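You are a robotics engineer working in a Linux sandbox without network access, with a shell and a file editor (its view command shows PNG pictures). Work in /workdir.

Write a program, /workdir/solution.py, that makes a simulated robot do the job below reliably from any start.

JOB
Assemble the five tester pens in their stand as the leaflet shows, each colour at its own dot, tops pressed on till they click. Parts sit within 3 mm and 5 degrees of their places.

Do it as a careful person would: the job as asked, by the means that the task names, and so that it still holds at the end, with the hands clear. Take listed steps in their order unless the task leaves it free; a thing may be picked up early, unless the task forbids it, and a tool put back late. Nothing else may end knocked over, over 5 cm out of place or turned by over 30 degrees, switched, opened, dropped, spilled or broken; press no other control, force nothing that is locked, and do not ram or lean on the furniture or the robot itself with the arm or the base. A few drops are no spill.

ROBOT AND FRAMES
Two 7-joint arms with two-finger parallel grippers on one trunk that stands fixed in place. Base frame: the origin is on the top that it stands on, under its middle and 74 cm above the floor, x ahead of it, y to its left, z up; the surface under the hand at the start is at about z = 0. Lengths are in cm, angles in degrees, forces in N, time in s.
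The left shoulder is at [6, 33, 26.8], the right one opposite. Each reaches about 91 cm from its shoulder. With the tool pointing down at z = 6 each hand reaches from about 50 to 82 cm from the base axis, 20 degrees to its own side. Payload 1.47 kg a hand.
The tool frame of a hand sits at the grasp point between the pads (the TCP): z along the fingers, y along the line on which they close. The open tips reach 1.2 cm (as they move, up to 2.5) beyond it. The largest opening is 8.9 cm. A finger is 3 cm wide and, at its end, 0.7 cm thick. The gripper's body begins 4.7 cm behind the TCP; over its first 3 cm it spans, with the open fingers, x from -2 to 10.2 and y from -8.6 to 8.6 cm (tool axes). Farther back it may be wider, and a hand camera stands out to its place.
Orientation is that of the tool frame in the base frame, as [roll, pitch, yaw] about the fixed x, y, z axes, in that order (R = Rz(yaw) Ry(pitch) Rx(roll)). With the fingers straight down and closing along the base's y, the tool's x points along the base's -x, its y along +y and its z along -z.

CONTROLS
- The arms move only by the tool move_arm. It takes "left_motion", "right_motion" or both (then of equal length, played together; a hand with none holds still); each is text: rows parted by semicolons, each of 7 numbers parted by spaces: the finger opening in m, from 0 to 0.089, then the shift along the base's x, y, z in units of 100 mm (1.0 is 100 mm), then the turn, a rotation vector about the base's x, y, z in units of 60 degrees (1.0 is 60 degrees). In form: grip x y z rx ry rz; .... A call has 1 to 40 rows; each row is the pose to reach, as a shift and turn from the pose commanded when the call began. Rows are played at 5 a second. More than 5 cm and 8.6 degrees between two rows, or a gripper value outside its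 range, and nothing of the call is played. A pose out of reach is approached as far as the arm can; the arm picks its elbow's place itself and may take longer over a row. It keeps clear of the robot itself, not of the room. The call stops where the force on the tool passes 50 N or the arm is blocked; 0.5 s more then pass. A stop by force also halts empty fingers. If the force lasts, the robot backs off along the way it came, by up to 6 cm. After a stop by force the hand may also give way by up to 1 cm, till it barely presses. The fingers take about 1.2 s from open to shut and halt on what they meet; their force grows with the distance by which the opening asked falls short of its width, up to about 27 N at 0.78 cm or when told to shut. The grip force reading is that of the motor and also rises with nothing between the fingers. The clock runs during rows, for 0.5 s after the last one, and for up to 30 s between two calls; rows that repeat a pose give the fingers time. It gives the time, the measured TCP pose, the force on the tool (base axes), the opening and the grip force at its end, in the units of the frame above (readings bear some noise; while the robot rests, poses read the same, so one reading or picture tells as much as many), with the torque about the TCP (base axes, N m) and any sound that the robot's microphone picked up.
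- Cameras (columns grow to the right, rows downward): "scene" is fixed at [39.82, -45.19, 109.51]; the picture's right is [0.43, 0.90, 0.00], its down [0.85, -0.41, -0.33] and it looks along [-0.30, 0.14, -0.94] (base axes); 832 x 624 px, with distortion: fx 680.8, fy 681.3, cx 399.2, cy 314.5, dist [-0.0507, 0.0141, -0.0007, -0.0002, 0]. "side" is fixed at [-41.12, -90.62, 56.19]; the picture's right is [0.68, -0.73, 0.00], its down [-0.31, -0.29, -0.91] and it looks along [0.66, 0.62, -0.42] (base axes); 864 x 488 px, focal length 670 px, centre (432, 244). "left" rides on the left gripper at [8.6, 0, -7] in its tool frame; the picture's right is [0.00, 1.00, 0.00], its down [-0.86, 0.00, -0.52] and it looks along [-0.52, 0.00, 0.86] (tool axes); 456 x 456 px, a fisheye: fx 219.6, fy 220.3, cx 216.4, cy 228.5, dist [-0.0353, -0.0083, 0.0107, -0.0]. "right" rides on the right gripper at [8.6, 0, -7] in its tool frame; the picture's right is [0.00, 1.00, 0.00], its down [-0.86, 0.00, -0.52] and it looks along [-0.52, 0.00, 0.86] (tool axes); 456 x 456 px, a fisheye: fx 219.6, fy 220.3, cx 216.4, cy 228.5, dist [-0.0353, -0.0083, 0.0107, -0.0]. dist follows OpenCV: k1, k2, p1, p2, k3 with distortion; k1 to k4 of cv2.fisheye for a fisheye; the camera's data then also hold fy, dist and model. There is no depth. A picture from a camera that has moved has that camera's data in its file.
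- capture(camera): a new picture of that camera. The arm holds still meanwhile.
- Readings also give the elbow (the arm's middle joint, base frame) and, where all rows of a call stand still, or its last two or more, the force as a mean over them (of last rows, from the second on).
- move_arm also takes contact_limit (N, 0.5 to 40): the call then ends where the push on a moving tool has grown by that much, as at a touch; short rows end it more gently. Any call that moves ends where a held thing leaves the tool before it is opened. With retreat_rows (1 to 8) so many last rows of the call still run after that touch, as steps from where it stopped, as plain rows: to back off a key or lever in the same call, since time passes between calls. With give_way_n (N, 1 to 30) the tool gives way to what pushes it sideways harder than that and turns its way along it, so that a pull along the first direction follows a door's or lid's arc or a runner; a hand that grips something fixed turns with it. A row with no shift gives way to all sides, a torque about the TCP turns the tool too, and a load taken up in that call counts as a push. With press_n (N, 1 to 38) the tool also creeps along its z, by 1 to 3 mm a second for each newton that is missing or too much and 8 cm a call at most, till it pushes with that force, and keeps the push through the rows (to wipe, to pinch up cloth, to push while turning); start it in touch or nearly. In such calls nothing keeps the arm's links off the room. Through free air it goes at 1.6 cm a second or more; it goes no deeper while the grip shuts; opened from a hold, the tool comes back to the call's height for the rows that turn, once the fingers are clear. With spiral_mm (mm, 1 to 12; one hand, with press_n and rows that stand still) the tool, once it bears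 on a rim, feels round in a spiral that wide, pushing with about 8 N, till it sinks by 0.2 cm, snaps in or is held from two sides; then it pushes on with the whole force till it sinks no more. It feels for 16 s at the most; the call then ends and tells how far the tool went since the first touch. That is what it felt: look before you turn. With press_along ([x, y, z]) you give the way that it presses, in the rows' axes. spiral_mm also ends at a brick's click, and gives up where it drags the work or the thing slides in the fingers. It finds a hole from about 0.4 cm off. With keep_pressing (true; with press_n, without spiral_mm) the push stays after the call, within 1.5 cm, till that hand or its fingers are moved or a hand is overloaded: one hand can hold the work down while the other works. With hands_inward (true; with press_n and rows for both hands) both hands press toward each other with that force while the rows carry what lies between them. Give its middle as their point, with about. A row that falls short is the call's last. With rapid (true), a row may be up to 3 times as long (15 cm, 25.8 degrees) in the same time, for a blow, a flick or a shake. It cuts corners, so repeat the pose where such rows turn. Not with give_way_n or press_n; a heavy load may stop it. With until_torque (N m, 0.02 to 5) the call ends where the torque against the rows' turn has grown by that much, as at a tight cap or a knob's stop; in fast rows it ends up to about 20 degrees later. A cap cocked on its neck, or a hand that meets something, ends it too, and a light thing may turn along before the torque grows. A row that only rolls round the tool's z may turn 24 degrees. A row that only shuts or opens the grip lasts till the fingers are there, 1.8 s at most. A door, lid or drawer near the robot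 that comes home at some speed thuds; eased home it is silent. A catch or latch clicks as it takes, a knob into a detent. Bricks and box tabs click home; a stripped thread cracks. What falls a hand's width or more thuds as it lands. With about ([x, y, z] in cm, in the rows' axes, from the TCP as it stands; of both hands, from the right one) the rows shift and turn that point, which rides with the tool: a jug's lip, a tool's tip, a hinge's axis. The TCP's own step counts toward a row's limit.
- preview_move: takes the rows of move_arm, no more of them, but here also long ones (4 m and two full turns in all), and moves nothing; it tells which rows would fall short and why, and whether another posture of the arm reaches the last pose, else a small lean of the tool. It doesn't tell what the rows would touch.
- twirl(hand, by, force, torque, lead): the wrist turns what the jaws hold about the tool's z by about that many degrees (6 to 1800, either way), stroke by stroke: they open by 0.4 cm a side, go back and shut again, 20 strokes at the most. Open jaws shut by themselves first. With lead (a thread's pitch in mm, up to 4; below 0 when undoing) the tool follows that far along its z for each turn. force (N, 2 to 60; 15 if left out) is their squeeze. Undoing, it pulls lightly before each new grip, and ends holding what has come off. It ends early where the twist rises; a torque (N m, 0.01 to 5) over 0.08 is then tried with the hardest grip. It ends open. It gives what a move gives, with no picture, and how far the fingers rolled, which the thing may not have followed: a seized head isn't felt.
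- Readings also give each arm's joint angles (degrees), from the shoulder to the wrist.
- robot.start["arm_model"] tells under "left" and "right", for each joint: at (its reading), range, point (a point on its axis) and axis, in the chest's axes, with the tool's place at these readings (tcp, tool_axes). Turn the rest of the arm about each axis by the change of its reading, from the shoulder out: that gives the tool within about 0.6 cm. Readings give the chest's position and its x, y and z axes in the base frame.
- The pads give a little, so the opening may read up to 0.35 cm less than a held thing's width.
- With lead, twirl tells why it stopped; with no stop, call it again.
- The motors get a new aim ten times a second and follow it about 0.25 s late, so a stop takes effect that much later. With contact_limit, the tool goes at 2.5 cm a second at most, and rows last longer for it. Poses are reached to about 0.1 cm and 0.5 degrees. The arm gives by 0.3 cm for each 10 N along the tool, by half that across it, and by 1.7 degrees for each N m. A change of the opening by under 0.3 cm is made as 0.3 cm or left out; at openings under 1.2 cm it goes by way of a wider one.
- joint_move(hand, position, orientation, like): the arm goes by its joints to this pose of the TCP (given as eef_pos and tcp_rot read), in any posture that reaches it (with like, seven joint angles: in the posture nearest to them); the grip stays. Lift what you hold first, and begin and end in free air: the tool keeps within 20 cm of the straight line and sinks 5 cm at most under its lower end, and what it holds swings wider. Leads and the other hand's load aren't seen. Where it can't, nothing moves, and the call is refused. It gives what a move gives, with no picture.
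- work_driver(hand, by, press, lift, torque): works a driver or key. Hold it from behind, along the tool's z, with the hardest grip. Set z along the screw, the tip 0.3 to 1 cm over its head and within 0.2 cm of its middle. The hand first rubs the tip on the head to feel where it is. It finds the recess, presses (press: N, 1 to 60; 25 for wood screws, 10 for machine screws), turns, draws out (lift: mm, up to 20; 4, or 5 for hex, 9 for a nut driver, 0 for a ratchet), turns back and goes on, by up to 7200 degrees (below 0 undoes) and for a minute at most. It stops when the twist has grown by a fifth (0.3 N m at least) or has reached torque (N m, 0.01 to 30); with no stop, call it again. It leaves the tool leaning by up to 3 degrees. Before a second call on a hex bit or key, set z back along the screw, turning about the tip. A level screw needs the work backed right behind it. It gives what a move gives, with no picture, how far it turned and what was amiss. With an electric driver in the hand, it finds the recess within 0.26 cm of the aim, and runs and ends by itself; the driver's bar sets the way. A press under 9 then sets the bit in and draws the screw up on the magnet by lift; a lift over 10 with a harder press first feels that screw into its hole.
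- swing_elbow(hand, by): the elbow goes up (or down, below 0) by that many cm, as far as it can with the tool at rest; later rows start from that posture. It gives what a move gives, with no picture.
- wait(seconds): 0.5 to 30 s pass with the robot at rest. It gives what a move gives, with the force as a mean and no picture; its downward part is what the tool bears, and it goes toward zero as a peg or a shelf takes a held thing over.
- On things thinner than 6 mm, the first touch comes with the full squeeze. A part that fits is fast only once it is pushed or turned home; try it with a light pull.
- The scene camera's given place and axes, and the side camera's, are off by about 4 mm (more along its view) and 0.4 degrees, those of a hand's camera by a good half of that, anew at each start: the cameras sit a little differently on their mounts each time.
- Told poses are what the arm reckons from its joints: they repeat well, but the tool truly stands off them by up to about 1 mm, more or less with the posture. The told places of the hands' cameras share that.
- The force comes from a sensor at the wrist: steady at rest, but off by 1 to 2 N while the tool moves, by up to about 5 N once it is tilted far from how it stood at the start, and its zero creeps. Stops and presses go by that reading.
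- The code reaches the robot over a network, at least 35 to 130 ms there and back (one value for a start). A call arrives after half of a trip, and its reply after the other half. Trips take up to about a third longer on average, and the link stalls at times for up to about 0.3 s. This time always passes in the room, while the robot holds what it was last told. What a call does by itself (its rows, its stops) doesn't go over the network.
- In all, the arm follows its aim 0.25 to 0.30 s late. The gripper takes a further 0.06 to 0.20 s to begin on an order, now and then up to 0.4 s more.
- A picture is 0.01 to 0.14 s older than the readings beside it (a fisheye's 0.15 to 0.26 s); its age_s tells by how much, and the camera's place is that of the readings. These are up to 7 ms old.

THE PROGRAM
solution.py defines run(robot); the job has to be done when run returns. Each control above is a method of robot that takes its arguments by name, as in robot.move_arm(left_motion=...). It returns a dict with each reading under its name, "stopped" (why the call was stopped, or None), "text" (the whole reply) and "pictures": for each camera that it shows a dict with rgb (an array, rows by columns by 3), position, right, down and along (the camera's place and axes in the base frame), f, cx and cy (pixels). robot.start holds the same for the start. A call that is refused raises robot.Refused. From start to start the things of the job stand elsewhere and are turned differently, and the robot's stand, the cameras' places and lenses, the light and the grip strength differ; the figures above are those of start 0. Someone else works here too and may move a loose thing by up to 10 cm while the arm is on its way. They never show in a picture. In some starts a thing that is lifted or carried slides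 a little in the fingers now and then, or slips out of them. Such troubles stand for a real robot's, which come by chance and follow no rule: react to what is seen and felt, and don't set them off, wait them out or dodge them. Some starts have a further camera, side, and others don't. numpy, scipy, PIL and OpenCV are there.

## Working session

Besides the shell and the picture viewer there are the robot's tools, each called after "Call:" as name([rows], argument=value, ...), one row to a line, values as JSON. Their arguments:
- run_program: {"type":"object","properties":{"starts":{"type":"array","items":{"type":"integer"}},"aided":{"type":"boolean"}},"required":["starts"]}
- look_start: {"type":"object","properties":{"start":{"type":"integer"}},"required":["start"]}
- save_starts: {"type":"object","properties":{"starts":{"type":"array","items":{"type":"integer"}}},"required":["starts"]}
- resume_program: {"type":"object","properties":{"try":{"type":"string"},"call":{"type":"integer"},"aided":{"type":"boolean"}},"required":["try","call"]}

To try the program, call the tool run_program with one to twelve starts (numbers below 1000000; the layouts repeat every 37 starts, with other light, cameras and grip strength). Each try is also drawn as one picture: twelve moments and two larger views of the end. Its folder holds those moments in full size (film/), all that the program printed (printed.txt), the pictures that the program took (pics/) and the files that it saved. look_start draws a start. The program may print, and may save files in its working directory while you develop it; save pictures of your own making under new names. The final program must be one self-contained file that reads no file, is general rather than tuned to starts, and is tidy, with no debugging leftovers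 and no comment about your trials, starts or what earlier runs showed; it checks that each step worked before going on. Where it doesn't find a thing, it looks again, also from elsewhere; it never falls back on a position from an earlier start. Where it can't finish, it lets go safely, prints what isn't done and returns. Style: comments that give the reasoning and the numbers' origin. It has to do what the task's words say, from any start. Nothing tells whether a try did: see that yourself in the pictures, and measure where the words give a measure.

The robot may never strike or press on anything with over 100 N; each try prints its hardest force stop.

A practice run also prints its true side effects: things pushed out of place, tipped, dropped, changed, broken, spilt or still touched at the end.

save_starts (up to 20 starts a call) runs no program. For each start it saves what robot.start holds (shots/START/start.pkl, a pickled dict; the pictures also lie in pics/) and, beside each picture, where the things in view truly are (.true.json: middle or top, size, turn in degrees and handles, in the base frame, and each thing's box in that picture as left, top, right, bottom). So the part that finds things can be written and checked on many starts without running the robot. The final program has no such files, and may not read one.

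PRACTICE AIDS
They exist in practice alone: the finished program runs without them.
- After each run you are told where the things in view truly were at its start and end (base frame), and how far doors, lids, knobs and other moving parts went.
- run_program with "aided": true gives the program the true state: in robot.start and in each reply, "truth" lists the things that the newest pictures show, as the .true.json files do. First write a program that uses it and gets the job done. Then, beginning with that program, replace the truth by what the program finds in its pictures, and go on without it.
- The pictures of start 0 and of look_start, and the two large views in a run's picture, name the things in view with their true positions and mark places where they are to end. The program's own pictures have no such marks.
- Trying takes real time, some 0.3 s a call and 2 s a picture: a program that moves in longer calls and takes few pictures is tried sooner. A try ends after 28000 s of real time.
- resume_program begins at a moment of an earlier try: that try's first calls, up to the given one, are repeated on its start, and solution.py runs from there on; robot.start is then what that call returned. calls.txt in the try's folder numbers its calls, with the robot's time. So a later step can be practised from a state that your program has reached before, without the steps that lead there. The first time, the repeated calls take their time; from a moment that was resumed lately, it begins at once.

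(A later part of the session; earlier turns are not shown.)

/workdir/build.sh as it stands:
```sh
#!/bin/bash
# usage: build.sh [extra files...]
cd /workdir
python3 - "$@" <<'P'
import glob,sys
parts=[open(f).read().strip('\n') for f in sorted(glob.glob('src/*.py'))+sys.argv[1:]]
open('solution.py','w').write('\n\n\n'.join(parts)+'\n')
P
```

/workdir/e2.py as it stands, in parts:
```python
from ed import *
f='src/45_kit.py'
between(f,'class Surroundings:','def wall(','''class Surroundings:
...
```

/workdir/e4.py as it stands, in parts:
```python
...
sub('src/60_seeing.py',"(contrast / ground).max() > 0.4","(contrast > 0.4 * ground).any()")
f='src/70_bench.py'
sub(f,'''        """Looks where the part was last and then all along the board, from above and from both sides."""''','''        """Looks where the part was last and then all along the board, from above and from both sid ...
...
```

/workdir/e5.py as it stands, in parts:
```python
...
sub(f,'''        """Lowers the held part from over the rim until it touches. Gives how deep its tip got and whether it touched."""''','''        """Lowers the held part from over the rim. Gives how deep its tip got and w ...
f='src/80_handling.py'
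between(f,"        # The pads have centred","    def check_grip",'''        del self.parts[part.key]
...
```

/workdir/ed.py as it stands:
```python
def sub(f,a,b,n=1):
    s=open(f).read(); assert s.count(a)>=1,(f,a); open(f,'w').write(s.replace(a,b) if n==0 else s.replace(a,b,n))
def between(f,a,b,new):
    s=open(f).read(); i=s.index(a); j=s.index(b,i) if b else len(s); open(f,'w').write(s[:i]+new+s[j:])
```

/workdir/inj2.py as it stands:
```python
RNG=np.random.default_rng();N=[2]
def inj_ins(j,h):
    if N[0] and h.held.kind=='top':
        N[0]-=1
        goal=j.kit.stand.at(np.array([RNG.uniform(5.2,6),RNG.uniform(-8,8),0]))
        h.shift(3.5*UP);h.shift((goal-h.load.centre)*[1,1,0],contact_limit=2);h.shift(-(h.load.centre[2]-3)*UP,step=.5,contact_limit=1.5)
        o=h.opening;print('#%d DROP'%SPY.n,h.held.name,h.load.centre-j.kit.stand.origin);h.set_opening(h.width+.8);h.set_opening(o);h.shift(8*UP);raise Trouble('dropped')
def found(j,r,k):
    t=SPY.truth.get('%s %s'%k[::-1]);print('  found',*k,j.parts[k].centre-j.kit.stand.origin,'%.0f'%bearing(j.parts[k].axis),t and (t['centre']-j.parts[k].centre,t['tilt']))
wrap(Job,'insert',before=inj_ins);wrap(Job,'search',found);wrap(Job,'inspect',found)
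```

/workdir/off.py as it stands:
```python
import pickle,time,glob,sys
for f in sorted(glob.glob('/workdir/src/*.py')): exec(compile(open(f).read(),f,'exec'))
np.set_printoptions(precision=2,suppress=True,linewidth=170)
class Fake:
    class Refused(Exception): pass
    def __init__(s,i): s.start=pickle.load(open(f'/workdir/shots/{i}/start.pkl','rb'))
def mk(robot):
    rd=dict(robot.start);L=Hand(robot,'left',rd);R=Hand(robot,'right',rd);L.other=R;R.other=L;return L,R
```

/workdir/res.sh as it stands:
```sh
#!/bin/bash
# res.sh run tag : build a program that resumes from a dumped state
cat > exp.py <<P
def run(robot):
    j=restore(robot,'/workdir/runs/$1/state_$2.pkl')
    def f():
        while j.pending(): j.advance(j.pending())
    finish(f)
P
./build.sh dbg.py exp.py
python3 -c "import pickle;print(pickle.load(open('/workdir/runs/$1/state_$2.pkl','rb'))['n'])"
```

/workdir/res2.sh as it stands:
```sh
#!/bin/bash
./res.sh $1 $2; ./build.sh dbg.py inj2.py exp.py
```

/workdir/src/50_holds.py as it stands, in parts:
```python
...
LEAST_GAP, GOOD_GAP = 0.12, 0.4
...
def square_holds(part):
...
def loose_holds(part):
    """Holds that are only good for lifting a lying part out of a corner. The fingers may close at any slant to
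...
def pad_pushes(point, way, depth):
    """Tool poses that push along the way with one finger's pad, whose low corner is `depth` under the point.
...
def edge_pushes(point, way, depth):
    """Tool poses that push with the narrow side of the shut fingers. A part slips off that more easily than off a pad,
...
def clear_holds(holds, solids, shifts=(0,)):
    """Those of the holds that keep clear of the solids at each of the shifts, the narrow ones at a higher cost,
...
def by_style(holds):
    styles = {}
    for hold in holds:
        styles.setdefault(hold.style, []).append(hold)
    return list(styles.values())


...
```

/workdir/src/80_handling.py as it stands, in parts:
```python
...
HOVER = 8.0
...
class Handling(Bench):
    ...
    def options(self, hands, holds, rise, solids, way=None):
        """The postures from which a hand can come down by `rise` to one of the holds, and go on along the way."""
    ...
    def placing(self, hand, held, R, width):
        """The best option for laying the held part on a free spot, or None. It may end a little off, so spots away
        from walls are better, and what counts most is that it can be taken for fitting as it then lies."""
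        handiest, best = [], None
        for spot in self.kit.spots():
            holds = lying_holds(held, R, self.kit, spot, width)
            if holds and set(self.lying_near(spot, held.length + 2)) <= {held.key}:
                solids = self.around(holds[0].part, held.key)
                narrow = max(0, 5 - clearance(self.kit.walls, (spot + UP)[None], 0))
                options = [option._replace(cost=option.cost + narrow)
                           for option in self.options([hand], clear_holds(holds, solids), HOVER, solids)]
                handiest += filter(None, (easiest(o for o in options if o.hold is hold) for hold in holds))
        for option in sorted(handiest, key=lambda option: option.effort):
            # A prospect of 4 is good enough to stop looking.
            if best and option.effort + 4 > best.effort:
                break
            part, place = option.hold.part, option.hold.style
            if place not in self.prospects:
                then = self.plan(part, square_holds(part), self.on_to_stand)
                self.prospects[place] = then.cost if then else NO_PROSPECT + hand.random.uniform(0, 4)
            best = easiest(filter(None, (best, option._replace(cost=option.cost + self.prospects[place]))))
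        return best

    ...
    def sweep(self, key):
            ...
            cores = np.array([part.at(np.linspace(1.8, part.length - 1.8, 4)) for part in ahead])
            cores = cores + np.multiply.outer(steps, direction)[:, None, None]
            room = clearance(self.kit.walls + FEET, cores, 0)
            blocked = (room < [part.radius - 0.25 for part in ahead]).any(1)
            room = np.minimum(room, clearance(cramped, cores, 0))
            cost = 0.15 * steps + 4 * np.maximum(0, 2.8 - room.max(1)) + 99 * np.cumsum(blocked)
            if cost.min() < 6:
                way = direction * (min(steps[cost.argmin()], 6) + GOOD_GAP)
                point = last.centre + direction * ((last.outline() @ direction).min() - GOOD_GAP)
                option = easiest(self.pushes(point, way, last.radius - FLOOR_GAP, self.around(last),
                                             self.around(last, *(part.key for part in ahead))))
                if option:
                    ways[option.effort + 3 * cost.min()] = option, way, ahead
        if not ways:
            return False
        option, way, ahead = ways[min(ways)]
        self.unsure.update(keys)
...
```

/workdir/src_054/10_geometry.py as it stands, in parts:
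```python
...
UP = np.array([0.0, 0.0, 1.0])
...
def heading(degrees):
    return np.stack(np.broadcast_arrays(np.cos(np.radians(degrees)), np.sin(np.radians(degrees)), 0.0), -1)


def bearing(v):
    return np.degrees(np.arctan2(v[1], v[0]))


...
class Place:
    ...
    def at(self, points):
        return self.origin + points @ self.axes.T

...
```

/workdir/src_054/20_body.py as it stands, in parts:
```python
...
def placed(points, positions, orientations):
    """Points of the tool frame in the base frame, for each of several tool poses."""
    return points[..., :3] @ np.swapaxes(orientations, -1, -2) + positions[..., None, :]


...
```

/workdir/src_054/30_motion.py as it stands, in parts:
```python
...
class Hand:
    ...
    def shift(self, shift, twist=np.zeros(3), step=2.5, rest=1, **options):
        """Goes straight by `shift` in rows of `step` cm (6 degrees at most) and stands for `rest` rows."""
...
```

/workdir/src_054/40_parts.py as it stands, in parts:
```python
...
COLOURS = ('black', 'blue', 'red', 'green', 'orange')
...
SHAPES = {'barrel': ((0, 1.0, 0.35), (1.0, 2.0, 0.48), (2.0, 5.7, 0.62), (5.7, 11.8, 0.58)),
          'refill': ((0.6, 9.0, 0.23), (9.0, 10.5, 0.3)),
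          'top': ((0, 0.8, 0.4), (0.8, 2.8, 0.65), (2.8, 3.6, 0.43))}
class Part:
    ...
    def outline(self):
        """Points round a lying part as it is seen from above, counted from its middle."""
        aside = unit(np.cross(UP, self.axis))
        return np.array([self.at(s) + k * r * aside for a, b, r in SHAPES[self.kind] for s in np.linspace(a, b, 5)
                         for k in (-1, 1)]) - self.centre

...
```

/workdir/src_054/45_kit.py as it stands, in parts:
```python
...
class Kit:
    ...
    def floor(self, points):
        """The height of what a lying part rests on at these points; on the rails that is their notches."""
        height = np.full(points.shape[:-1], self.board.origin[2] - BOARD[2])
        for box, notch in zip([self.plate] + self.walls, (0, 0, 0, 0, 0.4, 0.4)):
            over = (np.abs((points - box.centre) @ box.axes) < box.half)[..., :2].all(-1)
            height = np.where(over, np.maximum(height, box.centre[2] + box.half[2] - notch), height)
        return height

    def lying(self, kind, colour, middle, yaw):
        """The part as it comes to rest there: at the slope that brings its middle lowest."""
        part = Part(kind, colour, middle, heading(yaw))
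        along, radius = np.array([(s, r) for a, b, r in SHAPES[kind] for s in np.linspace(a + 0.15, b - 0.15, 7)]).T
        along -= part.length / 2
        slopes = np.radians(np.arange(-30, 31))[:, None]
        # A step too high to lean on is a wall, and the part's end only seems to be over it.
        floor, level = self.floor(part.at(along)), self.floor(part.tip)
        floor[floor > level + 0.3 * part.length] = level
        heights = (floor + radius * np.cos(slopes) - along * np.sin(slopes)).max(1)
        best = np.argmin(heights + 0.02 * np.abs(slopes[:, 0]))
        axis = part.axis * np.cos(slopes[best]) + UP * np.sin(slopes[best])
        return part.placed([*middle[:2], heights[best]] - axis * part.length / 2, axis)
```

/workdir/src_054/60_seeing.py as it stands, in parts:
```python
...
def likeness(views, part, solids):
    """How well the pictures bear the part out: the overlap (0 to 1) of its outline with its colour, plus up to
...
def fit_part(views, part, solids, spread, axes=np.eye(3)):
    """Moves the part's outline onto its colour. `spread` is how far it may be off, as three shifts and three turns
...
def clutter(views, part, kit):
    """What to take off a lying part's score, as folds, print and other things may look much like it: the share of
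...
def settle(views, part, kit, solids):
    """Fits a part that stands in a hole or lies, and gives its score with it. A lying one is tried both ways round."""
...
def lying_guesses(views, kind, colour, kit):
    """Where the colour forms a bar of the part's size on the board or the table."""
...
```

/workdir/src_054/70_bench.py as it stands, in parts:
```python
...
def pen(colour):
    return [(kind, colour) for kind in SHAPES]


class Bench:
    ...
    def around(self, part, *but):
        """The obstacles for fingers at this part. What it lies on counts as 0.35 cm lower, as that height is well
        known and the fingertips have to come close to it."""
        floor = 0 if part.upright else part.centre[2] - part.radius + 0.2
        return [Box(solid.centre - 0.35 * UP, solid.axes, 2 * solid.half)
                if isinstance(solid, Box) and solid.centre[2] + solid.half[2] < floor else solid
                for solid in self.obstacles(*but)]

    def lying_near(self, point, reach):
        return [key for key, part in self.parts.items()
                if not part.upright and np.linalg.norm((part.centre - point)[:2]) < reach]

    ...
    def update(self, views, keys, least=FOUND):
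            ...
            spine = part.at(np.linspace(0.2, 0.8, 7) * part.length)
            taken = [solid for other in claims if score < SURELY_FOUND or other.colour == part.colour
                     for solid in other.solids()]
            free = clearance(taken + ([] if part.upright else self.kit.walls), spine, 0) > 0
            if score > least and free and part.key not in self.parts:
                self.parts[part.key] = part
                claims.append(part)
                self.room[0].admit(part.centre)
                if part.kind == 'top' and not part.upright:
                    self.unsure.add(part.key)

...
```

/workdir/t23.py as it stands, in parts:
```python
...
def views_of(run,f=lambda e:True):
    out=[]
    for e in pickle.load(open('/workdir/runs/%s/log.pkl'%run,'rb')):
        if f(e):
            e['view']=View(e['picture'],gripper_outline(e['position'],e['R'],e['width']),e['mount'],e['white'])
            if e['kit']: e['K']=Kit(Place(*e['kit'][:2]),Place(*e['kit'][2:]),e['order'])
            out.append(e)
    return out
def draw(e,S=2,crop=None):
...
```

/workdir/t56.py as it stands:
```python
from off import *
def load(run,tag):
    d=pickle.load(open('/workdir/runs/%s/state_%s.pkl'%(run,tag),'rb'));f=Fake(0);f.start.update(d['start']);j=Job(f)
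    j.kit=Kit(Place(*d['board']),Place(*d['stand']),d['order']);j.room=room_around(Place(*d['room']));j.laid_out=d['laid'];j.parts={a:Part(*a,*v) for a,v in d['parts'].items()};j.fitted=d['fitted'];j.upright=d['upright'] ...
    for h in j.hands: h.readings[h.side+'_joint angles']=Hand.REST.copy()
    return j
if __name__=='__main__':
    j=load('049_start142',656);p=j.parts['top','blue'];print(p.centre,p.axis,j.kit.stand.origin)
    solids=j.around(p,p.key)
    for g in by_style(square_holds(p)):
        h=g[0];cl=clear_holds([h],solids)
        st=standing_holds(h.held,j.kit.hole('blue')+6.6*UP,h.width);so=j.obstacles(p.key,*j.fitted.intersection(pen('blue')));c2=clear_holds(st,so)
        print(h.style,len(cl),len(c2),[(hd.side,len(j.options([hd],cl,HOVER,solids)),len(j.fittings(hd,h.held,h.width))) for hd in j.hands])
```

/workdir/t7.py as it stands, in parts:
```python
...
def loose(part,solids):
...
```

```bash
cd /workdir; python3 - <<'P'
from ed import *
between('src/60_seeing.py','def settle(','def propped','''def settle(views, part, kit, solids):
    """Fits a part that stands or lies, and gives its score with it. A lying one is tried both ways round. A top may
    also have landed on end, which is rare and so has to fit better by 0.1."""
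    if part.upright:
        part = fit_part(views, part, solids, (0.12, 0.12, 0, 0, 0, 0))
        return likeness(views, part, solids) or 0, part
    fits, coloured = [], (SHAPES[part.kind][0][0] + SHAPES[part.kind][-1][0]) / 2
    for fit in (part, kit.lying(*part.key, part.at(2 * coloured - part.length / 2), bearing(-part.axis))):
        for _ in range(2):
            fit = fit_part(views, fit, solids, (1, 1, 0, 0, 0, 20))
            fit = kit.lying(*part.key, fit.centre, bearing(fit.axis))
        fits.append((likeness(views, fit, solids) or 0, fit))
    score, part = max(fits, key=lambda found: found[0])
    doubt = clutter(views, part, kit)
    if part.kind == 'top':
        fit = fit_part(views, part.placed([*part.centre[:2], kit.floor(part.centre)], UP), solids, (1, 1, 0, 0, 0, 0))
        fits.append(((likeness(views, fit, solids) or 0) - 0.1, fit))
        score, part = max(fits, key=lambda found: found[0])
    return score - doubt, part


''')
P
cat > t75.py <<'P'
# upright versus lying on logged single views
from t23 import *
import glob
def trial(e,c):
    t=e['truth'].get(c+' top');K=e['K'];v=[e['view']]
    solids=K.walls+[s for k,(a,b) in e['parts'].items() if k!=('top',c) for s in Part(*k,a,b).solids()]
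    out=[settle(v,g,K,solids) for g in lying_guesses(v,'top',c,K) if (likeness(v,g,solids) or 0)>.15]
    return t,sorted(out,key=lambda o:-o[0])
if __name__=='__main__':
  n=0
  for run in sys.argv[1:]:
    for e in views_of(run,lambda e:e['tag']=='look_at' and e['kit'] and e['order'])[::2][:40]:
        for c in COLOURS:
            t=e['truth'].get(c+' top')
            if ('top',c) in e['parts'] and e['parts']['top',c][0][2]>10: continue
            t,out=trial(e,c);n+=1
            for s,p in out:
                if p.upright and s>.4: print(run,e['n'],c,'%.2f'%s,p.centre,t and (t['centre'],t['tilt']),'other %.2f'%max([o[0] for o in out if not o[1].upright]+[0]),flush=True)
  print(n)
P
export OMP_NUM_THREADS=1; (timeout 500 python3 t75.py 056_start216 054_start224 053_start185 > o0.txt 2>&1 &); timeout 500 python3 t75.py 053_start217 054_start261 054_start287 > o1.txt 2>&1; sleep 15; cat o0.txt o1.txt | cut -c1-150 | awk '{print}' | head -90
```

```text
056_start216 461 black 0.74 [ 17.76 -20.49   4.3 ] ([17.6, -20.5, 3.5], 0) other 0.24
056_start216 694 black 0.68 [26.19 -0.33  2.7 ] ([26.1, -0.4, 2.7], 0) other 0.54
056_start216 841 black 0.62 [26.14 -0.34  2.7 ] ([26.1, -0.4, 2.7], 0) other 0.56
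054_start224 173 green 0.55 [ 17.37 -11.68   4.33] ([17.6, -12.1, 3.5], 0) other 0.20
054_start224 366 green 0.52 [ 17.44 -11.67   4.33] ([17.6, -12.1, 3.5], 0) other 0.00
053_start185 807 orange 0.68 [ 17.49 -28.13   2.76] ([15.4, -13.4, 19.6], 61) other 0.00
240
053_start217 166 green 0.43 [ 17.48 -11.72   4.32] ([17.6, -12.1, 3.5], 0) other 0.00
053_start217 173 orange 0.83 [ 17.59 -15.87   4.32] ([17.6, -16.3, 3.5], 0) other 0.00
053_start217 332 green 0.44 [ 17.49 -11.76   4.32] ([17.6, -12.1, 3.5], 0) other 0.00
053_start217 369 orange 0.95 [ 17.53 -16.71   4.32] ([17.6, -16.3, 3.5], 0) other 0.00
053_start217 378 orange 0.95 [ 17.81 -16.47   4.32] ([17.6, -16.3, 3.5], 0) other 0.00
054_start261 347 orange 0.80 [ 17.73 -16.62   4.33] ([17.6, -16.3, 3.5], 0) other 0.00
054_start261 395 green 0.53 [ 17.52 -12.2    4.33] ([17.6, -12.1, 3.5], 0) other 0.00
054_start261 401 green 0.46 [ 17.37 -11.79   4.33] ([17.6, -12.1, 3.5], 0) other 0.00
054_start261 483 green 0.58 [ 17.54 -12.09   4.33] ([17.6, -12.1, 3.5], 0) other 0.49
054_start261 586 black 0.40 [36.68 66.09  1.83] ([14.5, -22.5, 1.5], 90) other 0.33
054_start287 361 black 0.78 [ 17.35 -30.2    4.33] ([17.6, -30.5, 3.5], 0) other 0.00
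054_start287 361 orange 0.79 [ 17.38 -26.18   4.33] ([17.6, -26.3, 3.5], 0) other 0.44
054_start287 368 black 0.75 [ 17.61 -30.57   4.33] ([17.6, -30.5, 3.5], 0) other 0.59
054_start287 399 black 0.79 [ 17.36 -30.16   4.33] ([17.6, -30.5, 3.5], 0) other 0.33
224
```

```bash
cd /workdir; python3 - <<'P'
from ed import *
sub('src/60_seeing.py','''    doubt = clutter(views, part, kit)
    if part.kind == 'top':
        fit = fit_part(views, part.placed([*part.centre[:2], kit.floor(part.centre)], UP), solids, (1, 1, 0, 0, 0, 0))
''','''    doubt, floor = clutter(views, part, kit), kit.floor(part.centre)
    if part.kind == 'top' and floor < kit.board.origin[2] + 0.1:
        fit = fit_part(views, part.placed([*part.centre[:2], floor], UP), solids, (1, 1, 0, 0, 0, 0))
''')
sub('src/60_seeing.py','''A top may
    also have landed on end, which is rare and so has to fit better by 0.1."""''','''A top may
    also have landed on end on the board or the table, which is rare and so has to fit better by 0.1."""''')
sub('src/45_kit.py','''    def lying(self, kind''','''    def loose(self, part):
        """Whether the part lies or stands about, rather than in a hole or on a pen."""
        return not part.upright or abs(part.tip[2] - self.floor(part.tip)) < 0.2

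    def lying(self, kind''')
sub('src/70_bench.py','''    def lying_near(self, point, reach):
        return [key for key, part in self.parts.items()
                if not part.upright and''','''    def loose_near(self, point, reach):
        return [key for key, part in self.parts.items()
                if self.kit.loose(part) and''')
sub('src/70_bench.py',"if part.kind == 'top' and not part.upright:\n                    self.unsure","if part.kind == 'top' and self.kit.loose(part):\n                    self.unsure")
sub('src/80_handling.py',"point = last.centre + direction * ((last.outline() @ direction).min() - GOOD_GAP)","point = last.centre - direction * (max(last.radius, *last.outline() @ -direction) + GOOD_GAP)")
for f in ('80_handling','85_job'): sub('src/%s.py'%f,'lying_near','loose_near',0)
P
grep -n "upright" src/[78]*.py | cut -c1-170; grep -n lying_near src/* *.py | grep -v "^solution" | head; awk 'length>120' src/*.py
```

```text
src/70_bench.py:16:    `unsure` are those to look at closely before reaching for them, `upright` the pens that were stood straight,
src/70_bench.py:25:        self.fitted, self.unsure, self.upright = set(), set(), set()
src/70_bench.py:37:        floor = 0 if part.upright else part.centre[2] - part.radius + 0.2
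src/70_bench.py:154:                if not any(score > (FOUND if part.upright else SURELY_FOUND) for score, part in own):
src/70_bench.py:161:            free = clearance(taken + ([] if part.upright else self.kit.walls), spine, 0) > 0
src/70_bench.py:198:            distance, direction = (24, 0.4 * self.kit.board.axes[:, 1] - UP) if part.upright else (18, -UP)
src/70_bench.py:201:                if self.setbacks[key] >= 1 and not self.parts[key].upright:
src/70_bench.py:218:        seen = fit_part(views, part, solids, (0.12, 0.12, 0, 0, 0, 0) if part.upright else (0.2, 0.2, 0, 0, 0, 3))
src/70_bench.py:222:        there = score > (0.18 if part.upright or part.kind == 'refill' else 0.42)
src/70_bench.py:270:        self.doubtful, self.upright = True, set()
src/80_handling.py:128:        if part.kind == 'refill' and not part.upright:
src/80_handling.py:179:        option = not part.upright and self.plan(part, loose_holds(part), self.on_to_spot, bound)
src/85_job.py:62:        self.upright.discard(colour)
src/85_job.py:153:        self.upright.add(colour)
src/85_job.py:162:            lay = hand.held and hand.held.kind == 'top' and not self.taken.part.upright
src/85_job.py:193:            if key[0] != 'barrel' and key[1] not in self.upright:
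src/85_job.py:204:                   and (key[0] == 'top' or self.setbacks[key] >= 1 and not self.parts[key].upright)]
e3.py:34:        ready = [key for key in todo if key[0] != 'top' or set(self.lying_near(self.kit.hole(key[1]), 7)) <= {key}]
```

```bash
cd /workdir; python3 - <<'P'
from ed import *
sub('inj2.py','N=[2]','N=[3]')
sub('inj2.py',"        o=h.opening;","        if N[0]<2: h.shift(np.zeros(3),np.array([RNG.choice([-18,18]),RNG.uniform(-12,0),0]),contact_limit=2)\n        o=h.opening;")
P
./res2.sh 053_start216 430
```

```text
430
```

Call:
resume_program(try="053_start216", call=430, aided=true)

```text
start 216: the program ran to its end; ended at 2264 s after 890 calls; force stops 0; side effects: none; picture: runs/057_start216/film.png
truly, at the start (base frame, cm): black pen barrel middle [21.9, 27.4, 2.7], turned -90.0 degrees; bare black refill middle [25.5, -16.4, 6.6], turned -90.0 degrees; blue pen barrel middle [21.9, 40.0, 2.7], turned -90.0 degrees; bare blue refill middle [25.5, -28.8, 6.6], turned -90.0 degrees; red pen barrel middle [21.9, 31.6, 2.7], turned -90.0 degrees; bare red refill middle [25.5, -20.4, 6.6], turned -90.0 degrees; green pen barrel middle [21.9, 23.2, 2.7], turned -90.0 degrees; bare green refill middle [25.5, -12.2, 6.6], turned -90.0 degrees; orange pen barrel middle [21.9, 35.8, 2.7], turned -90.0 degrees; bare orange refill middle [25.5, -24.7, 6.6], turned -90.0 degrees; black pen top middle [17.6, -20.5, 3.5], turned -90.0 degrees; blue pen top middle [22.0, -22.3, 1.5], turned 48.0 degrees; red pen top middle [24.9, -32.2, 1.5], turned 78.0 degrees; green pen top middle [17.6, -12.1, 3.5], turned -90.0 degrees; orange pen top middle [17.6, -16.3, 3.5], turned -90.0 degrees; tester pen leaflet middle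 [45.6, 3.5, 13.3], turned -90.0 degrees
truly, at the end (base frame, cm): black pen barrel middle [21.6, 14.0, 7.4], turned 122.0 degrees; bare black refill middle [21.6, 14.0, 6.9], turned -115.0 degrees; blue pen barrel middle [21.6, 9.8, 7.4], turned 118.0 degrees; bare blue refill middle [21.6, 9.8, 6.9], turned -95.0 degrees; red pen barrel middle [21.7, 5.5, 7.4], turned 121.0 degrees; green pen barrel middle [21.6, 1.4, 7.4], turned 112.0 degrees; orange pen barrel middle [21.6, -2.9, 7.4], turned 121.0 degrees; black pen top middle [24.7, -7.8, 1.5], turned 169.0 degrees; blue pen top middle [21.6, 9.8, 14.3], turned 24.0 degrees; red pen top middle [21.7, 5.5, 14.3], turned -25.0 degrees; green pen top middle [21.6, 1.4, 14.3], turned -93.0 degrees; orange pen top middle [21.6, -2.9, 14.3], turned -163.0 degrees
truly, parts that move: door lever turns from 0 (shut) to 40 (open) degrees: -0 at the start, -0 to -0 on the way, -0 at the end
08, -0.05]), 90)
  #489 search top black
  found top black [ 4.94 -3.42 -4.36] 98 (array([ 0.05, -0.06, -0.05]), 90)
  found top black [ 4.93 -3.4  -4.36] 98 (array([ 0.05, -0.08, -0.05]), 90)
  found top red [ 5.94 42.53 -5.26] 45 (array([ 0.04, -0.11, -0.05]), 90)
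Setback: no hand gets to the place for the part that it holds
  #537 move l [21.53, -22.63, 11.54] F [0.6, -0.1, 0.0] w 1.24 []
  #557 other posture [-27. -69.  -1. 150.  68.  29. 113.] [ -45.  -43.  -14.  135. -101.  -55.  -90.]
  found top blue [-1.97 42.34 -5.26] -15 (array([-0.05, -0.02, -0.05]), 90)
Setback: the fingers closed to 0.4 cm on the blue top
  #583 move l [19.43, 47.71, 3.01] F [0.8, -0.5, 0.2] w 2.32 []
  found top blue [ 3.71 46.16 -5.26] 98 (array([-0.02, -0.03, -0.05]), 90)
  found top red [ 5.97 42.53 -5.26] 46 (array([ 0.02, -0.11, -0.05]), 90)
  found top blue [-2.05 42.48 -5.26] 137 (array([ 0.03, -0.06, -0.05]), 90)
#653 DROP blue top [ 5.78 -1.56  0.41]
Setback: dropped
  #656 move l [27.67, 6.01, 14.88] F [0.3, -0.3, -0.4] w 0.32 []
Setback: the blue top slipped from the fingers
  found top black [ 4.93 -3.35 -4.36] 98 (array([ 0.05, -0.12, -0.05]), 90)
  #668 search top blue
Setback: the blue top is not to be seen
  #808 join l [25.56, 41.36, 16.45] F [0.6, -0.4, 0.1] w 0.32 []
  #811 search top blue
Setback: the blue top is not to be seen
  #949 join l [25.71, 41.34, 16.4] F [1.0, -0.4, -0.1] w 0.32 []
  #952 search top blue
  found top blue [ 5.73 -1.47 -3.21] 0 (array([ 0.06, -0.11, -0.  ]), 0)
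  found top blue [ 5.72 -1.45 -3.21] 0 (array([ 0.06, -0.13, -0.  ]), 0)
#1086 push l [-19.   -0.1] [-0.  -6.4] f 4 c6.2 gone 6.5
  found top black [ 4.3  -3.48 -4.36] 97 (array([ 0.08, -0.1 , -0.05]), 90)
  found top blue [ 7.2  -3.25 -4.36] -81 (array([-0.02, -0.12, -0.05]), 90)
  found top black [ 4.29 -3.46 -4.36] 98 (array([ 0.09, -0.12, -0.05]), 90)
  found top blue [  6.03 -42.47  -5.26] 135 (array([ 0.05, -0.11, -0.05]), 90)
#1197 push l [-26.    0.1] [-0.  -6.4] f 4 c8.3 gone 6.5
  found top black [ 4.1  -9.37 -4.36] 85 (array([ 0.08, -0.11, -0.05]), 90)
#1217 push l [-19.    0.1] [-0.  -4.4] f 4 c8.3 gone 4.4
  found top black [  3.91 -13.35  -4.36] 84 (array([-0.03, -0.03, -0.05]), 90)
  found top red [  5.8  -42.42  -5.26] 120 (array([-0.02, -0.06, -0.05]), 90)
  found top black [  3.85 -13.29  -4.36] 81 (array([ 0.04, -0.08, -0.05]), 90)
  found top black [  3.91 -13.33  -4.36] 83 (array([-0.03, -0.05, -0.05]), 90)
END missing [('top', 'black')] n 1320 cpu 222
```

```bash
cd /workdir; grep -n "^  #\(57[0-9]\|58[0-5]\) " runs/057_start216/all.txt | cut -c1-230; grep "^  #\(146[5-9]\|147[0-6]\) " runs/056_start216/all.txt | cut -c1-230; grep -c "closed to" runs/0[45]*/printed.txt | grep -v ":0"; grep -h "closed to" runs/04[5-9]*/printed.txt runs/05[34]*/printed.txt; grep "take top" runs/057_start216/printed.txt runs/056_start216/printed.txt
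```

```text
108:  #570 join l [48.02, 37.54, 51.67] F [1.1, 0.2, 0.1] w 2.2 [] <genexpr> travel [-39.7, -53.8, 34.1, 140.8, 125.8, 7.2, 71.3]
109:  #571 join l [44.41, 46.78, 44.18] F [1.7, -0.1, 0.1] w 2.2 [] <genexpr> travel [-40.1, -54.2, 19.8, 153.2, 81.8, 19.2, 82.1]
110:  #572 join l [36.49, 51.35, 29.27] F [1.4, 0.0, 0.0] w 2.2 [] <genexpr> travel [-43.1, -55.2, 7.6, 165.0, 39.1, 33.2, 92.8]
111:  #573 join l [24.59, 44.52, 11.13] F [0.8, -0.4, -0.1] w 2.2 [] <genexpr> travel [-58.2, -35.5, 41.6, 162.6, 8.8, 60.9, 103.0]
112:  #576 move l [24.62, 44.53, 11.15] F [0.8, -0.3, -0.1] w 2.2 [] set_opening visit [-58.2, -35.4, 41.5, 162.5, 8.8, 61.0, 103.0]
113:  #577 join l [19.5, 47.74, 11.07] F [0.6, -0.7, -0.3] w 2.2 [] <genexpr> travel [-51.3, -28.8, 26.2, 163.4, -9.6, 64.5, 140.4]
114:  #580 move l [19.42, 47.76, 4.99] F [0.6, -0.4, -0.3] w 2.2 [] reach lower [-56.0, -15.3, 29.7, 166.0, -16.7, 50.8, 149.4]
115:  #581 move l [19.43, 47.71, 3.01] F [0.7, -0.5, 0.1] w 2.2 [] lower take [-58.1, -9.7, 30.7, 166.0, -21.5, 46.6, 154.3]
116:  #582 move l [19.42, 47.71, 3.01] F [0.7, -0.5, 0.0] w 0.44 [] set_opening take [-58.1, -9.7, 30.7, 166.0, -21.5, 46.6, 154.3]
117:  #583 move l [19.43, 47.71, 3.01] F [0.8, -0.5, 0.2] w 2.32 [] set_opening take [-58.1, -9.7, 30.7, 166.0, -21.5, 46.6, 154.3]
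118:  #584 move l [19.46, 47.68, 10.99] F [0.5, -0.5, -0.2] w 2.32 [] recover f [-50.9, -28.6, 25.9, 163.5, -9.8, 64.6, 140.6]
119:  #585 join l [24.99, 47.94, 9.41] F [0.6, -0.4, -0.1] w 2.32 [] <genexpr> travel [-53.3, -21.3, 23.5, 159.5, -1.2, 55.3, 148.6]
  #1465 move l [23.0, 11.57, 15.09] F [0.9, 0.2, -0.3] w 2.16 [] set_opening let_go [7.0, -19.5, 7.5, 159.1, 51.5, 75.2, 37.3]
  #1466 move l [22.9, 11.64, 22.11] F [0.8, -0.2, -0.2] w 2.16 [] let_go fit [6.2, -29.8, 5.5, 154.9, 48.0, 86.3, 46.9]
  #1467 move l [22.89, 11.63, 22.09] F [0.8, -0.2, -0.2] w 2.16 [] set_opening visit [6.2, -29.7, 5.5, 154.9, 48.0, 86.3, 46.8]
  #1468 join l [28.42, 30.29, 13.95] F [1.4, -0.1, 0.4] w 2.16 [] <genexpr> travel [-12.0, -27.6, 1.3, 158.1, 20.0, 69.8, 99.8]
  #1469 join l [26.34, 48.01, 10.88] F [1.2, -0.2, -0.1] w 2.16 [] <genexpr> travel [-30.8, -25.7, -1.7, 161.4, -7.5, 53.3, 152.6]
  #1472 move l [26.31, 48.02, 4.79] F [1.2, 0.0, 0.0] w 2.16 [] reach lower [-32.1, -14.1, -1.5, 165.2, -9.4, 37.6, 154.4]
  #1473 move l [26.27, 48.04, 2.84] F [1.2, -0.1, 0.2] w 2.16 [] lower take [-32.6, -9.4, -1.4, 165.6, -10.5, 32.4, 155.5]
  #1474 move l [26.26, 48.03, 2.84] F [1.2, -0.1, 0.1] w 0.0 [] set_opening take [-32.6, -9.4, -1.4, 165.7, -10.5, 32.4, 155.5]
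  #1475 move l [26.27, 48.03, 2.84] F [1.2, -0.1, 0.3] w 2.0 [] set_opening take [-32.6, -9.4, -1.4, 165.7, -10.5, 32.4, 155.5]
  #1476 move l [26.28, 48.01, 10.79] F [1.4, -0.1, -0.1] w 2.0 [] recover f [-31.4, -26.1, -1.2, 161.9, -7.2, 52.7, 152.4]
runs/040_start2/printed.txt:1
runs/047_start131/printed.txt:7
runs/047_start132/printed.txt:1
runs/047_start136/printed.txt:7
runs/047_start139/printed.txt:1
runs/047_start141/printed.txt:6
runs/047_start143/printed.txt:5
runs/050_start148/printed.txt:1
runs/050_start162/printed.txt:5
runs/051_start149/printed.txt:2
runs/051_start159/printed.txt:1
runs/053_start192/printed.txt:1
runs/053_start216/printed.txt:1
runs/056_start216/printed.txt:1
runs/057_start216/printed.txt:1
Setback: the fingers closed to 0.5 cm on the red top
Setback: the fingers closed to 0.4 cm on the red top
Setback: the fingers closed to 0.4 cm on the red top
Setback: the fingers closed to 0.4 cm on the red top
Setback: the fingers closed to 0.5 cm on the red top
Setback: the fingers closed to 0.5 cm on the red top
Setback: the fingers closed to 0.3 cm on the red top
Setback: the fingers closed to 0.4 cm on the blue top
Setback: the fingers closed to 0.3 cm on the red top
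Setback: the fingers closed to 0.4 cm on the red top
Setback: the fingers closed to 0.0 cm on the red top
Setback: the fingers closed to 0.4 cm on the red top
Setback: the fingers closed to 0.0 cm on the red top
Setback: the fingers closed to 0.0 cm on the red top
Setback: the fingers closed to 0.0 cm on the red top
Setback: the fingers closed to 0.0 cm on the red top
Setback: the fingers closed to 0.3 cm on the blue top
Setback: the fingers closed to 0.4 cm on the blue top
Setback: the fingers closed to 0.4 cm on the blue top
Setback: the fingers closed to 0.4 cm on the blue top
Setback: the fingers closed to 0.4 cm on the blue top
Setback: the fingers closed to 0.3 cm on the blue top
Setback: the fingers closed to 0.4 cm on the blue top
Setback: the fingers closed to 0.4 cm on the blue top
Setback: the fingers closed to 0.0 cm on the blue top
Setback: the fingers closed to 0.0 cm on the blue top
Setback: the fingers closed to 0.0 cm on the blue top
Setback: the fingers closed to 0.5 cm on the blue top
Setback: the fingers closed to 0.3 cm on the blue top
```

```bash
cd /workdir; grep -B1 -A2 "closed to" runs/053_start216/printed.txt runs/053_start192/printed.txt | cut -c1-200; grep "set_down" runs/057_start216/all.txt runs/056_start216/all.txt runs/053_start216/all.txt | grep -v "reach\|aim\|visit\|let_go" | cut -c1-200; cat > t76.py <<'P'
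from t23 import *
for run,n in (('057_start216',579),('056_start216',1471)):
    for e in views_of(run,lambda e:n-6<=e['n']<=n and e['tag']=='glance'):
        k=e['cur'];p=Part(*k,*e['parts'][k]);t=e['truth'][p.name]
        seen=fit_part([e['view']],p,[],(0.2,0.2,0,0,0,3))
        print(run,e['n'],k,p.centre,seen.centre,t['centre'],t['yaw'],bearing(seen.axis),e['view'].place,e['position'],e['R'].round(2).tolist())
        cv2.imwrite('v/g%d.png'%n,draw(e))
cv2.imwrite('v/a.png',np.hstack([cv2.imread('v/g579.png'),cv2.imread('v/g1471.png')]))
P
OMP_NUM_THREADS=1 python3 t76.py
```

```text
runs/053_start216/printed.txt-  #467 other posture [ 11. -49. -11. 116. -21.  46. 130.] [-23. -47.   4. 116.  16.  45. 104.]
runs/053_start216/printed.txt:Setback: the fingers closed to 0.3 cm on the blue top
runs/053_start216/printed.txt-  #556 move r [26.35, 47.0, 2.86] F [-0.5, -0.1, -0.7] w 2.32 []
runs/053_start216/printed.txt-END missing [] n 616 cpu 97
--
runs/053_start192/printed.txt-  #711 other posture [-119.  -74.   43.  134.  -62.  -33.   85.] [ -66.  -38.   30.  130. -114.   17.  106.]
runs/053_start192/printed.txt:Setback: the fingers closed to 0.5 cm on the blue top
runs/053_start192/printed.txt-  #734 move r [21.91, -52.85, 2.98] F [-0.2, -0.8, 0.6] w 2.25 []
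runs/053_start192/printed.txt-END missing [] n 792 cpu 142
runs/057_start216/all.txt:  #455 move l [17.56, -20.49, 5.89] F [0.6, 0.3, 0.5] w 1.24 ['stopped in row 19 (left hand): the force on the tool changed by as much as was asked; the commanded pose now l'
runs/057_start216/all.txt:  #520 move l [26.1, 48.44, 2.54] F [0.3, -0.1, 0.8] w 3.6 ['stopped in row 19 (left hand): the force on the tool changed by as much as was asked; the commanded pose now l'] 
runs/057_start216/all.txt:  #547 move l [18.56, 48.02, 2.64] F [0.7, -0.1, 2.2] w 1.24 ['stopped in row 19 (left hand): the force on the tool changed by as much as was asked; the commanded pose now l'
runs/057_start216/all.txt:  #610 move l [18.83, 47.93, 3.0] F [1.2, -0.5, 0.5] w 1.24 ['stopped in row 18 (left hand): the force on the tool changed by as much as was asked; the commanded pose now l']
runs/057_start216/all.txt:  #1131 move l [25.78, -35.97, 2.82] F [0.9, -0.7, 0.8] w 1.24 ['stopped in row 19 (left hand): the force on the tool changed by as much as was asked; the commanded pose now 
runs/057_start216/all.txt:  #1246 move l [26.92, -37.27, 2.73] F [1.1, -0.1, 0.6] w 1.24 ['stopped in row 18 (left hand): the force on the tool changed by as much as was asked; the commanded pose now 
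runs/056_start216/all.txt:  #456 move l [17.53, -20.5, 5.93] F [0.6, 0.3, 0.5] w 1.24 ['stopped in row 18 (left hand): the force on the tool changed by as much as was asked; the commanded pose now l']
runs/056_start216/all.txt:  #1408 move l [27.01, 47.23, 2.51] F [0.9, -0.1, 0.9] w 3.6 ['stopped in row 19 (left hand): the force on the tool changed by as much as was asked; the commanded pose now l'
runs/056_start216/all.txt:  #1431 move l [22.52, 52.25, 2.63] F [1.2, -0.4, 0.5] w 1.24 ['stopped in row 19 (left hand): the force on the tool changed by as much as was asked; the commanded pose now l
runs/056_start216/all.txt:  #1503 move l [26.75, 47.74, 2.58] F [1.5, -0.5, 0.9] w 1.24 ['stopped in row 18 (left hand): the force on the tool changed by as much as was asked; the commanded pose now l
runs/053_start216/all.txt:  #472 move l [27.48, 48.03, 2.52] F [0.7, -0.3, 0.7] w 3.6 ['stopped in row 18 (left hand): the force on the tool changed by as much as was asked; the commanded pose now l']
runs/053_start216/all.txt:  #536 move l [26.84, 48.27, 2.56] F [0.4, -0.1, 0.5] w 1.24 ['stopped in row 19 (left hand): the force on the tool changed by as much as was asked; the commanded pose now l'
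057_start216 579 ('top', 'blue') [18.85 47.92  0.65] [18.8  47.89  0.65] [18.8, 47.9, 0.6] 75.0 -15.313935465882436 [15.75 49.14 21.64] [19.5  47.74 11.07] [[-0.84, 0.26, -0.48], [0.23, 0.96, 0.13], [0.5, 0.0, -0.87]]
056_start216 1471 ('top', 'red') [26.86 48.03  0.65] [26.84 48.01  0.65] [26.9, 47.9, 0.6] 91.0 -178.289308395195 [19.05 48.41 19.49] [26.34 48.01 10.88] [[-0.98, -0.0, -0.18], [-0.0, 1.0, -0.0], [0.18, -0.0, -0.98]]
```

View /workdir/v/a.png

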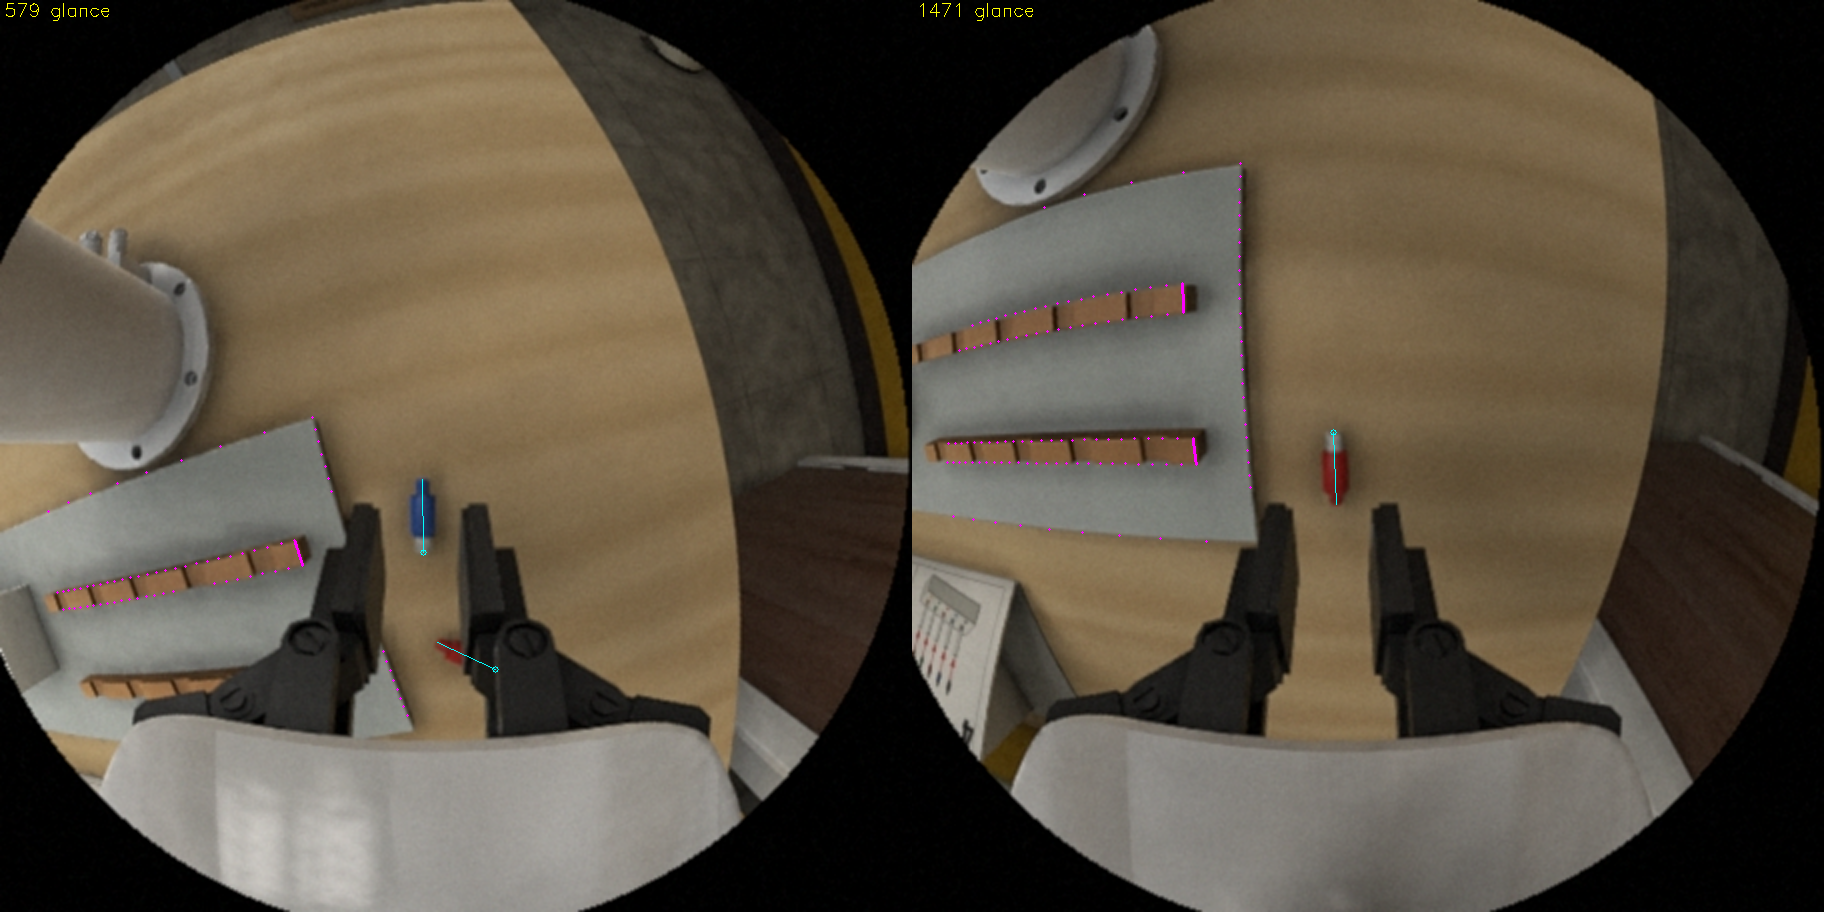

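```bash
cd /workdir; ls runs/057_start216/state_1[23]*; cat > t77.py <<'P'
from t56 import *
j=load(sys.argv[1],sys.argv[2]);key=('top',sys.argv[3]);p=j.parts[key];print(p.centre-j.kit.stand.origin,bearing(p.axis))
solids=j.around(p,p.key)
for name,hs in (('square',square_holds(p)),('loose',loose_holds(p))):
    cl=clear_holds(hs,solids);print(name,len(cl),[(h.style,round(h.cost,1)) for h in cl[:3]])
for d in heading(np.arange(8)*45):
    point=p.centre-d*(max(p.radius,*p.outline()@-d)+GOOD_GAP)
    for L in (6,3):
        way=d*(L+.4)
        hs=clear_holds(pad_pushes(point,way,.55)+edge_pushes(point,way,.55),j.around(p));n1=len(hs)
        hs=clear_holds(hs,j.around(p,p.key),np.outer((.33,.67,1),way))
        os_=j.options(j.hands,[g[0] for g in by_style(hs)],HOVER,j.around(p),way)
        print('  ',d[:2].round(1),L,n1,len(hs),len(os_),{o.hold.style for o in os_})
P
OMP_NUM_THREADS=1 python3 t77.py 057_start216 $(ls runs/057_start216/state_13* | tail -1 | grep -o "13[0-9]*") black | cut -c1-250
```

```text
runs/057_start216/state_1210.pkl
runs/057_start216/state_1217.pkl
runs/057_start216/state_1228.pkl
runs/057_start216/state_1248.pkl
runs/057_start216/state_1251.pkl
runs/057_start216/state_1280.pkl
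runs/057_start216/state_1293.pkl
runs/057_start216/state_1308.pkl
[  3.91 -13.33  -4.36] 82.89339468834586
square 0 []
loose 13 [((np.int64(8), np.float64(-0.1)), np.float64(1.4)), ((np.int64(2), np.float64(0.1)), np.float64(1.4)), ((np.int64(2), np.float64(0.1)), np.float64(1.6))]
   [1. 0.] 6 124 0 0 set()
   [1. 0.] 3 124 0 0 set()
   [0.7 0.7] 6 11 0 0 set()
   [0.7 0.7] 3 11 0 0 set()
   [0. 1.] 6 0 0 0 set()
   [0. 1.] 3 0 0 0 set()
   [-0.7  0.7] 6 0 0 0 set()
   [-0.7  0.7] 3 0 0 0 set()
   [-1.  0.] 6 44 0 0 set()
   [-1.  0.] 3 44 0 0 set()
   [-0.7 -0.7] 6 67 0 0 set()
   [-0.7 -0.7] 3 67 3 0 set()
   [-0. -1.] 6 12 0 0 set()
   [-0. -1.] 3 12 6 223 {(-26, np.float64(0.1)), (-26, np.float64(-0.1)), (-19, np.float64(0.1)), (-19, np.float64(-0.1))}
   [ 0.7 -0.7] 6 0 0 0 set()
   [ 0.7 -0.7] 3 0 0 0 set()
```

```bash
cd /workdir; export OMP_NUM_THREADS=1; (timeout 570 python3 t14.py 0 > o0.txt 2>&1 &) ; timeout 570 python3 t14.py 1 > o1.txt 2>&1; sleep 5; cat o0.txt o1.txt | sort -n | cut -c1-260
```

```text
0 red:L1.9/3>4 [SLIDE gre r 5,0 c2.7] blu:Le3.5/7>4 [sweep bla l 0,-6 c4.9] bla:Le3.2/8>4 ora:L7.4/12>2 gre:Le<4.9/10>5  37s
1 red:L4.9/7>2 blu:L0.7/2>3  16s
2 red:Le<1.2/5>4 blu:L<4.7/8>5 [SLIDE bla r 0,5 c1.8] [sweep bla l -0,-6 c8.2] bla:L<11.0/15>5  16s
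3 gre:Le<1.1/4>3 red:L2.8/4>3 blu:L3.2/6>4 bla:L2.7/4>2  30s
4 red:S<0.8/9 gre:Le1.7/4>3 blu:Le<1.7/4>4  18s
5 ora:Le4.9/8>3 gre:L<2.7/6>4 red:Le1.3/3>4 blu:Le3.7/7>3 bla:L1.3/4>1  32s
6 red:Le<1.2/4>3 blu:L4.3/6>2 bla:Le1.2/3>3  32s
7 [SLIDE ora l 5,0 c4.6] [sweep ora l 0,-6 c7.9] [sweep ora r 0,-6 c8.8] ora:Le5.4/8>5 [sweep red l 0,-4 c4.3] red:L0.3/2>6 blu:Le2.4/6>9  47s
8 red:S0.5/8 bla:L<3.9/8>11 [SLIDE ora l 5,0 c3.6] ora:L<5.3/9>5  10s
9 ora:L1.8/6>4 red:L0.3/2>5 blu:Le4.0/7>6  30s
10 red:L<1.4/5>5 blu:L<1.1/4>9  28s
11 red:S2.0/9 blu:L0.7/2>3 bla:L2.1/5>3  15s
12 bla:L<2.8/6>3 [SLIDE ora l 5,0 c1.9] ora:L<4.5/8>4 [sweep red r 0,-5 c2.4] red:L3.8/5>3 blu:L1.0/3>5  32s
13 red:L<1.9/5>3 blu:L<4.3/6>3 ora:L<3.2/6>3 bla:L4.8/6>3  34s
14 bla:L1.7/3>3 [sweep red l -0,-6 c3.0] red:S<0.3/3 blu:Le<2.6/5>3  19s
15 gre:L<2.4/7>7 red:L3.7/5>3 bla:L5.2/7>2 blu:L3.9/5>4  28s
16 red:Le<1.1/5>5 [SLIDE blu l 5,0 c1.4] blu:Le<1.8/5>7  22s
17 red:S0.3/4 blu:Le2.4/6>4 ora:L2.8/7>3 [SLIDE gre r 5,0 c3.9] gre:Le<3.5/8>6  13s
18 red:Le1.1/3>4 blu:Le5.0/7>2 bla:L2.5/5>1  24s
19 red:Le2.5/5>5 blu:Le1.1/5>4 [SLIDE bla l 5,0 c5.0] [sweep bla r 0,-6 c7.3] bla:Le4.8/7>3  23s
20 [sweep red r -0,-6 c2.8] red:L0.7/2>3 blu:Le0.8/2>4  25s
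21 red:S0.5/4 gre:L<0.5/4>15 blu:L3.7/8>7  31s
22 red:Le0.6/3>2 blu:L<3.0/5>3 bla:Le<1.9/4>2  28s
23 red:L<1.2/5>6 blu:L<2.9/6>5 bla:Le<0.8/3>6  23s
24 bla:L<4.5/7>5 [sweep red l -0,-3 c3.0] red:L<0.5/3>4 blu:L<2.6/6>6  35s
25 ora:L2.8/6>3 red:L3.3/6>4 [sweep bla r -0,-6 c4.6] [sweep bla r -0,-5 c3.3] bla:L0.3/1>2  21s
26 red:S0.8/3 ora:L3.1/5>3  12s
27 red:S0.4/4 bla:Le2.0/5>2  8s
28 [SLIDE gre r 0,5 c1.7] [sweep gre l 0,6 c3.6] gre:L<0.7/4>30 [sweep red l -0,-6 c1.9] red:L<1.4/5>7 [sweep blu l -0,-5 c2.2] blu:L1.4/3>6 gre:L1.2/3>6  67s
29 ora:Le1.9/4>2 red:L<3.6/6>3 blu:Le<2.2/5>3 bla:L2.2/4>3  29s
30 ora:Le5.7/9>3 red:L0.3/2>2 [sweep blu r -0,-6 c4.8] blu:L1.9/4>4 bla:L3.0/5>3  26s
31 red:Le<0.7/4>5 blu:L<1.5/4>8  27s
32 [SLIDE red l 5,0 c1.5] red:Le<4.4/9>6 [sweep blu r 0,-6 c2.8] [sweep blu r 0,-5 c2.9] blu:L<1.8/4>4 bla:L<1.2/5>5  32s
33 red:S0.3/5 [SLIDE ora r 5,0 c2.7] gre:L4.3/9>3 [sweep ora r -0,6 c6.6] ora:Le3.4/7>4 [sweep blu r 0,-6 c2.3] [sweep blu r 0,-2 c1.9] bla:L1.5/3>2 blu:S0.6/5  25s
35 ora:Le<1.9/5>5 red:Le<2.7/6>6 bla:L<0.3/3>5  26s
```

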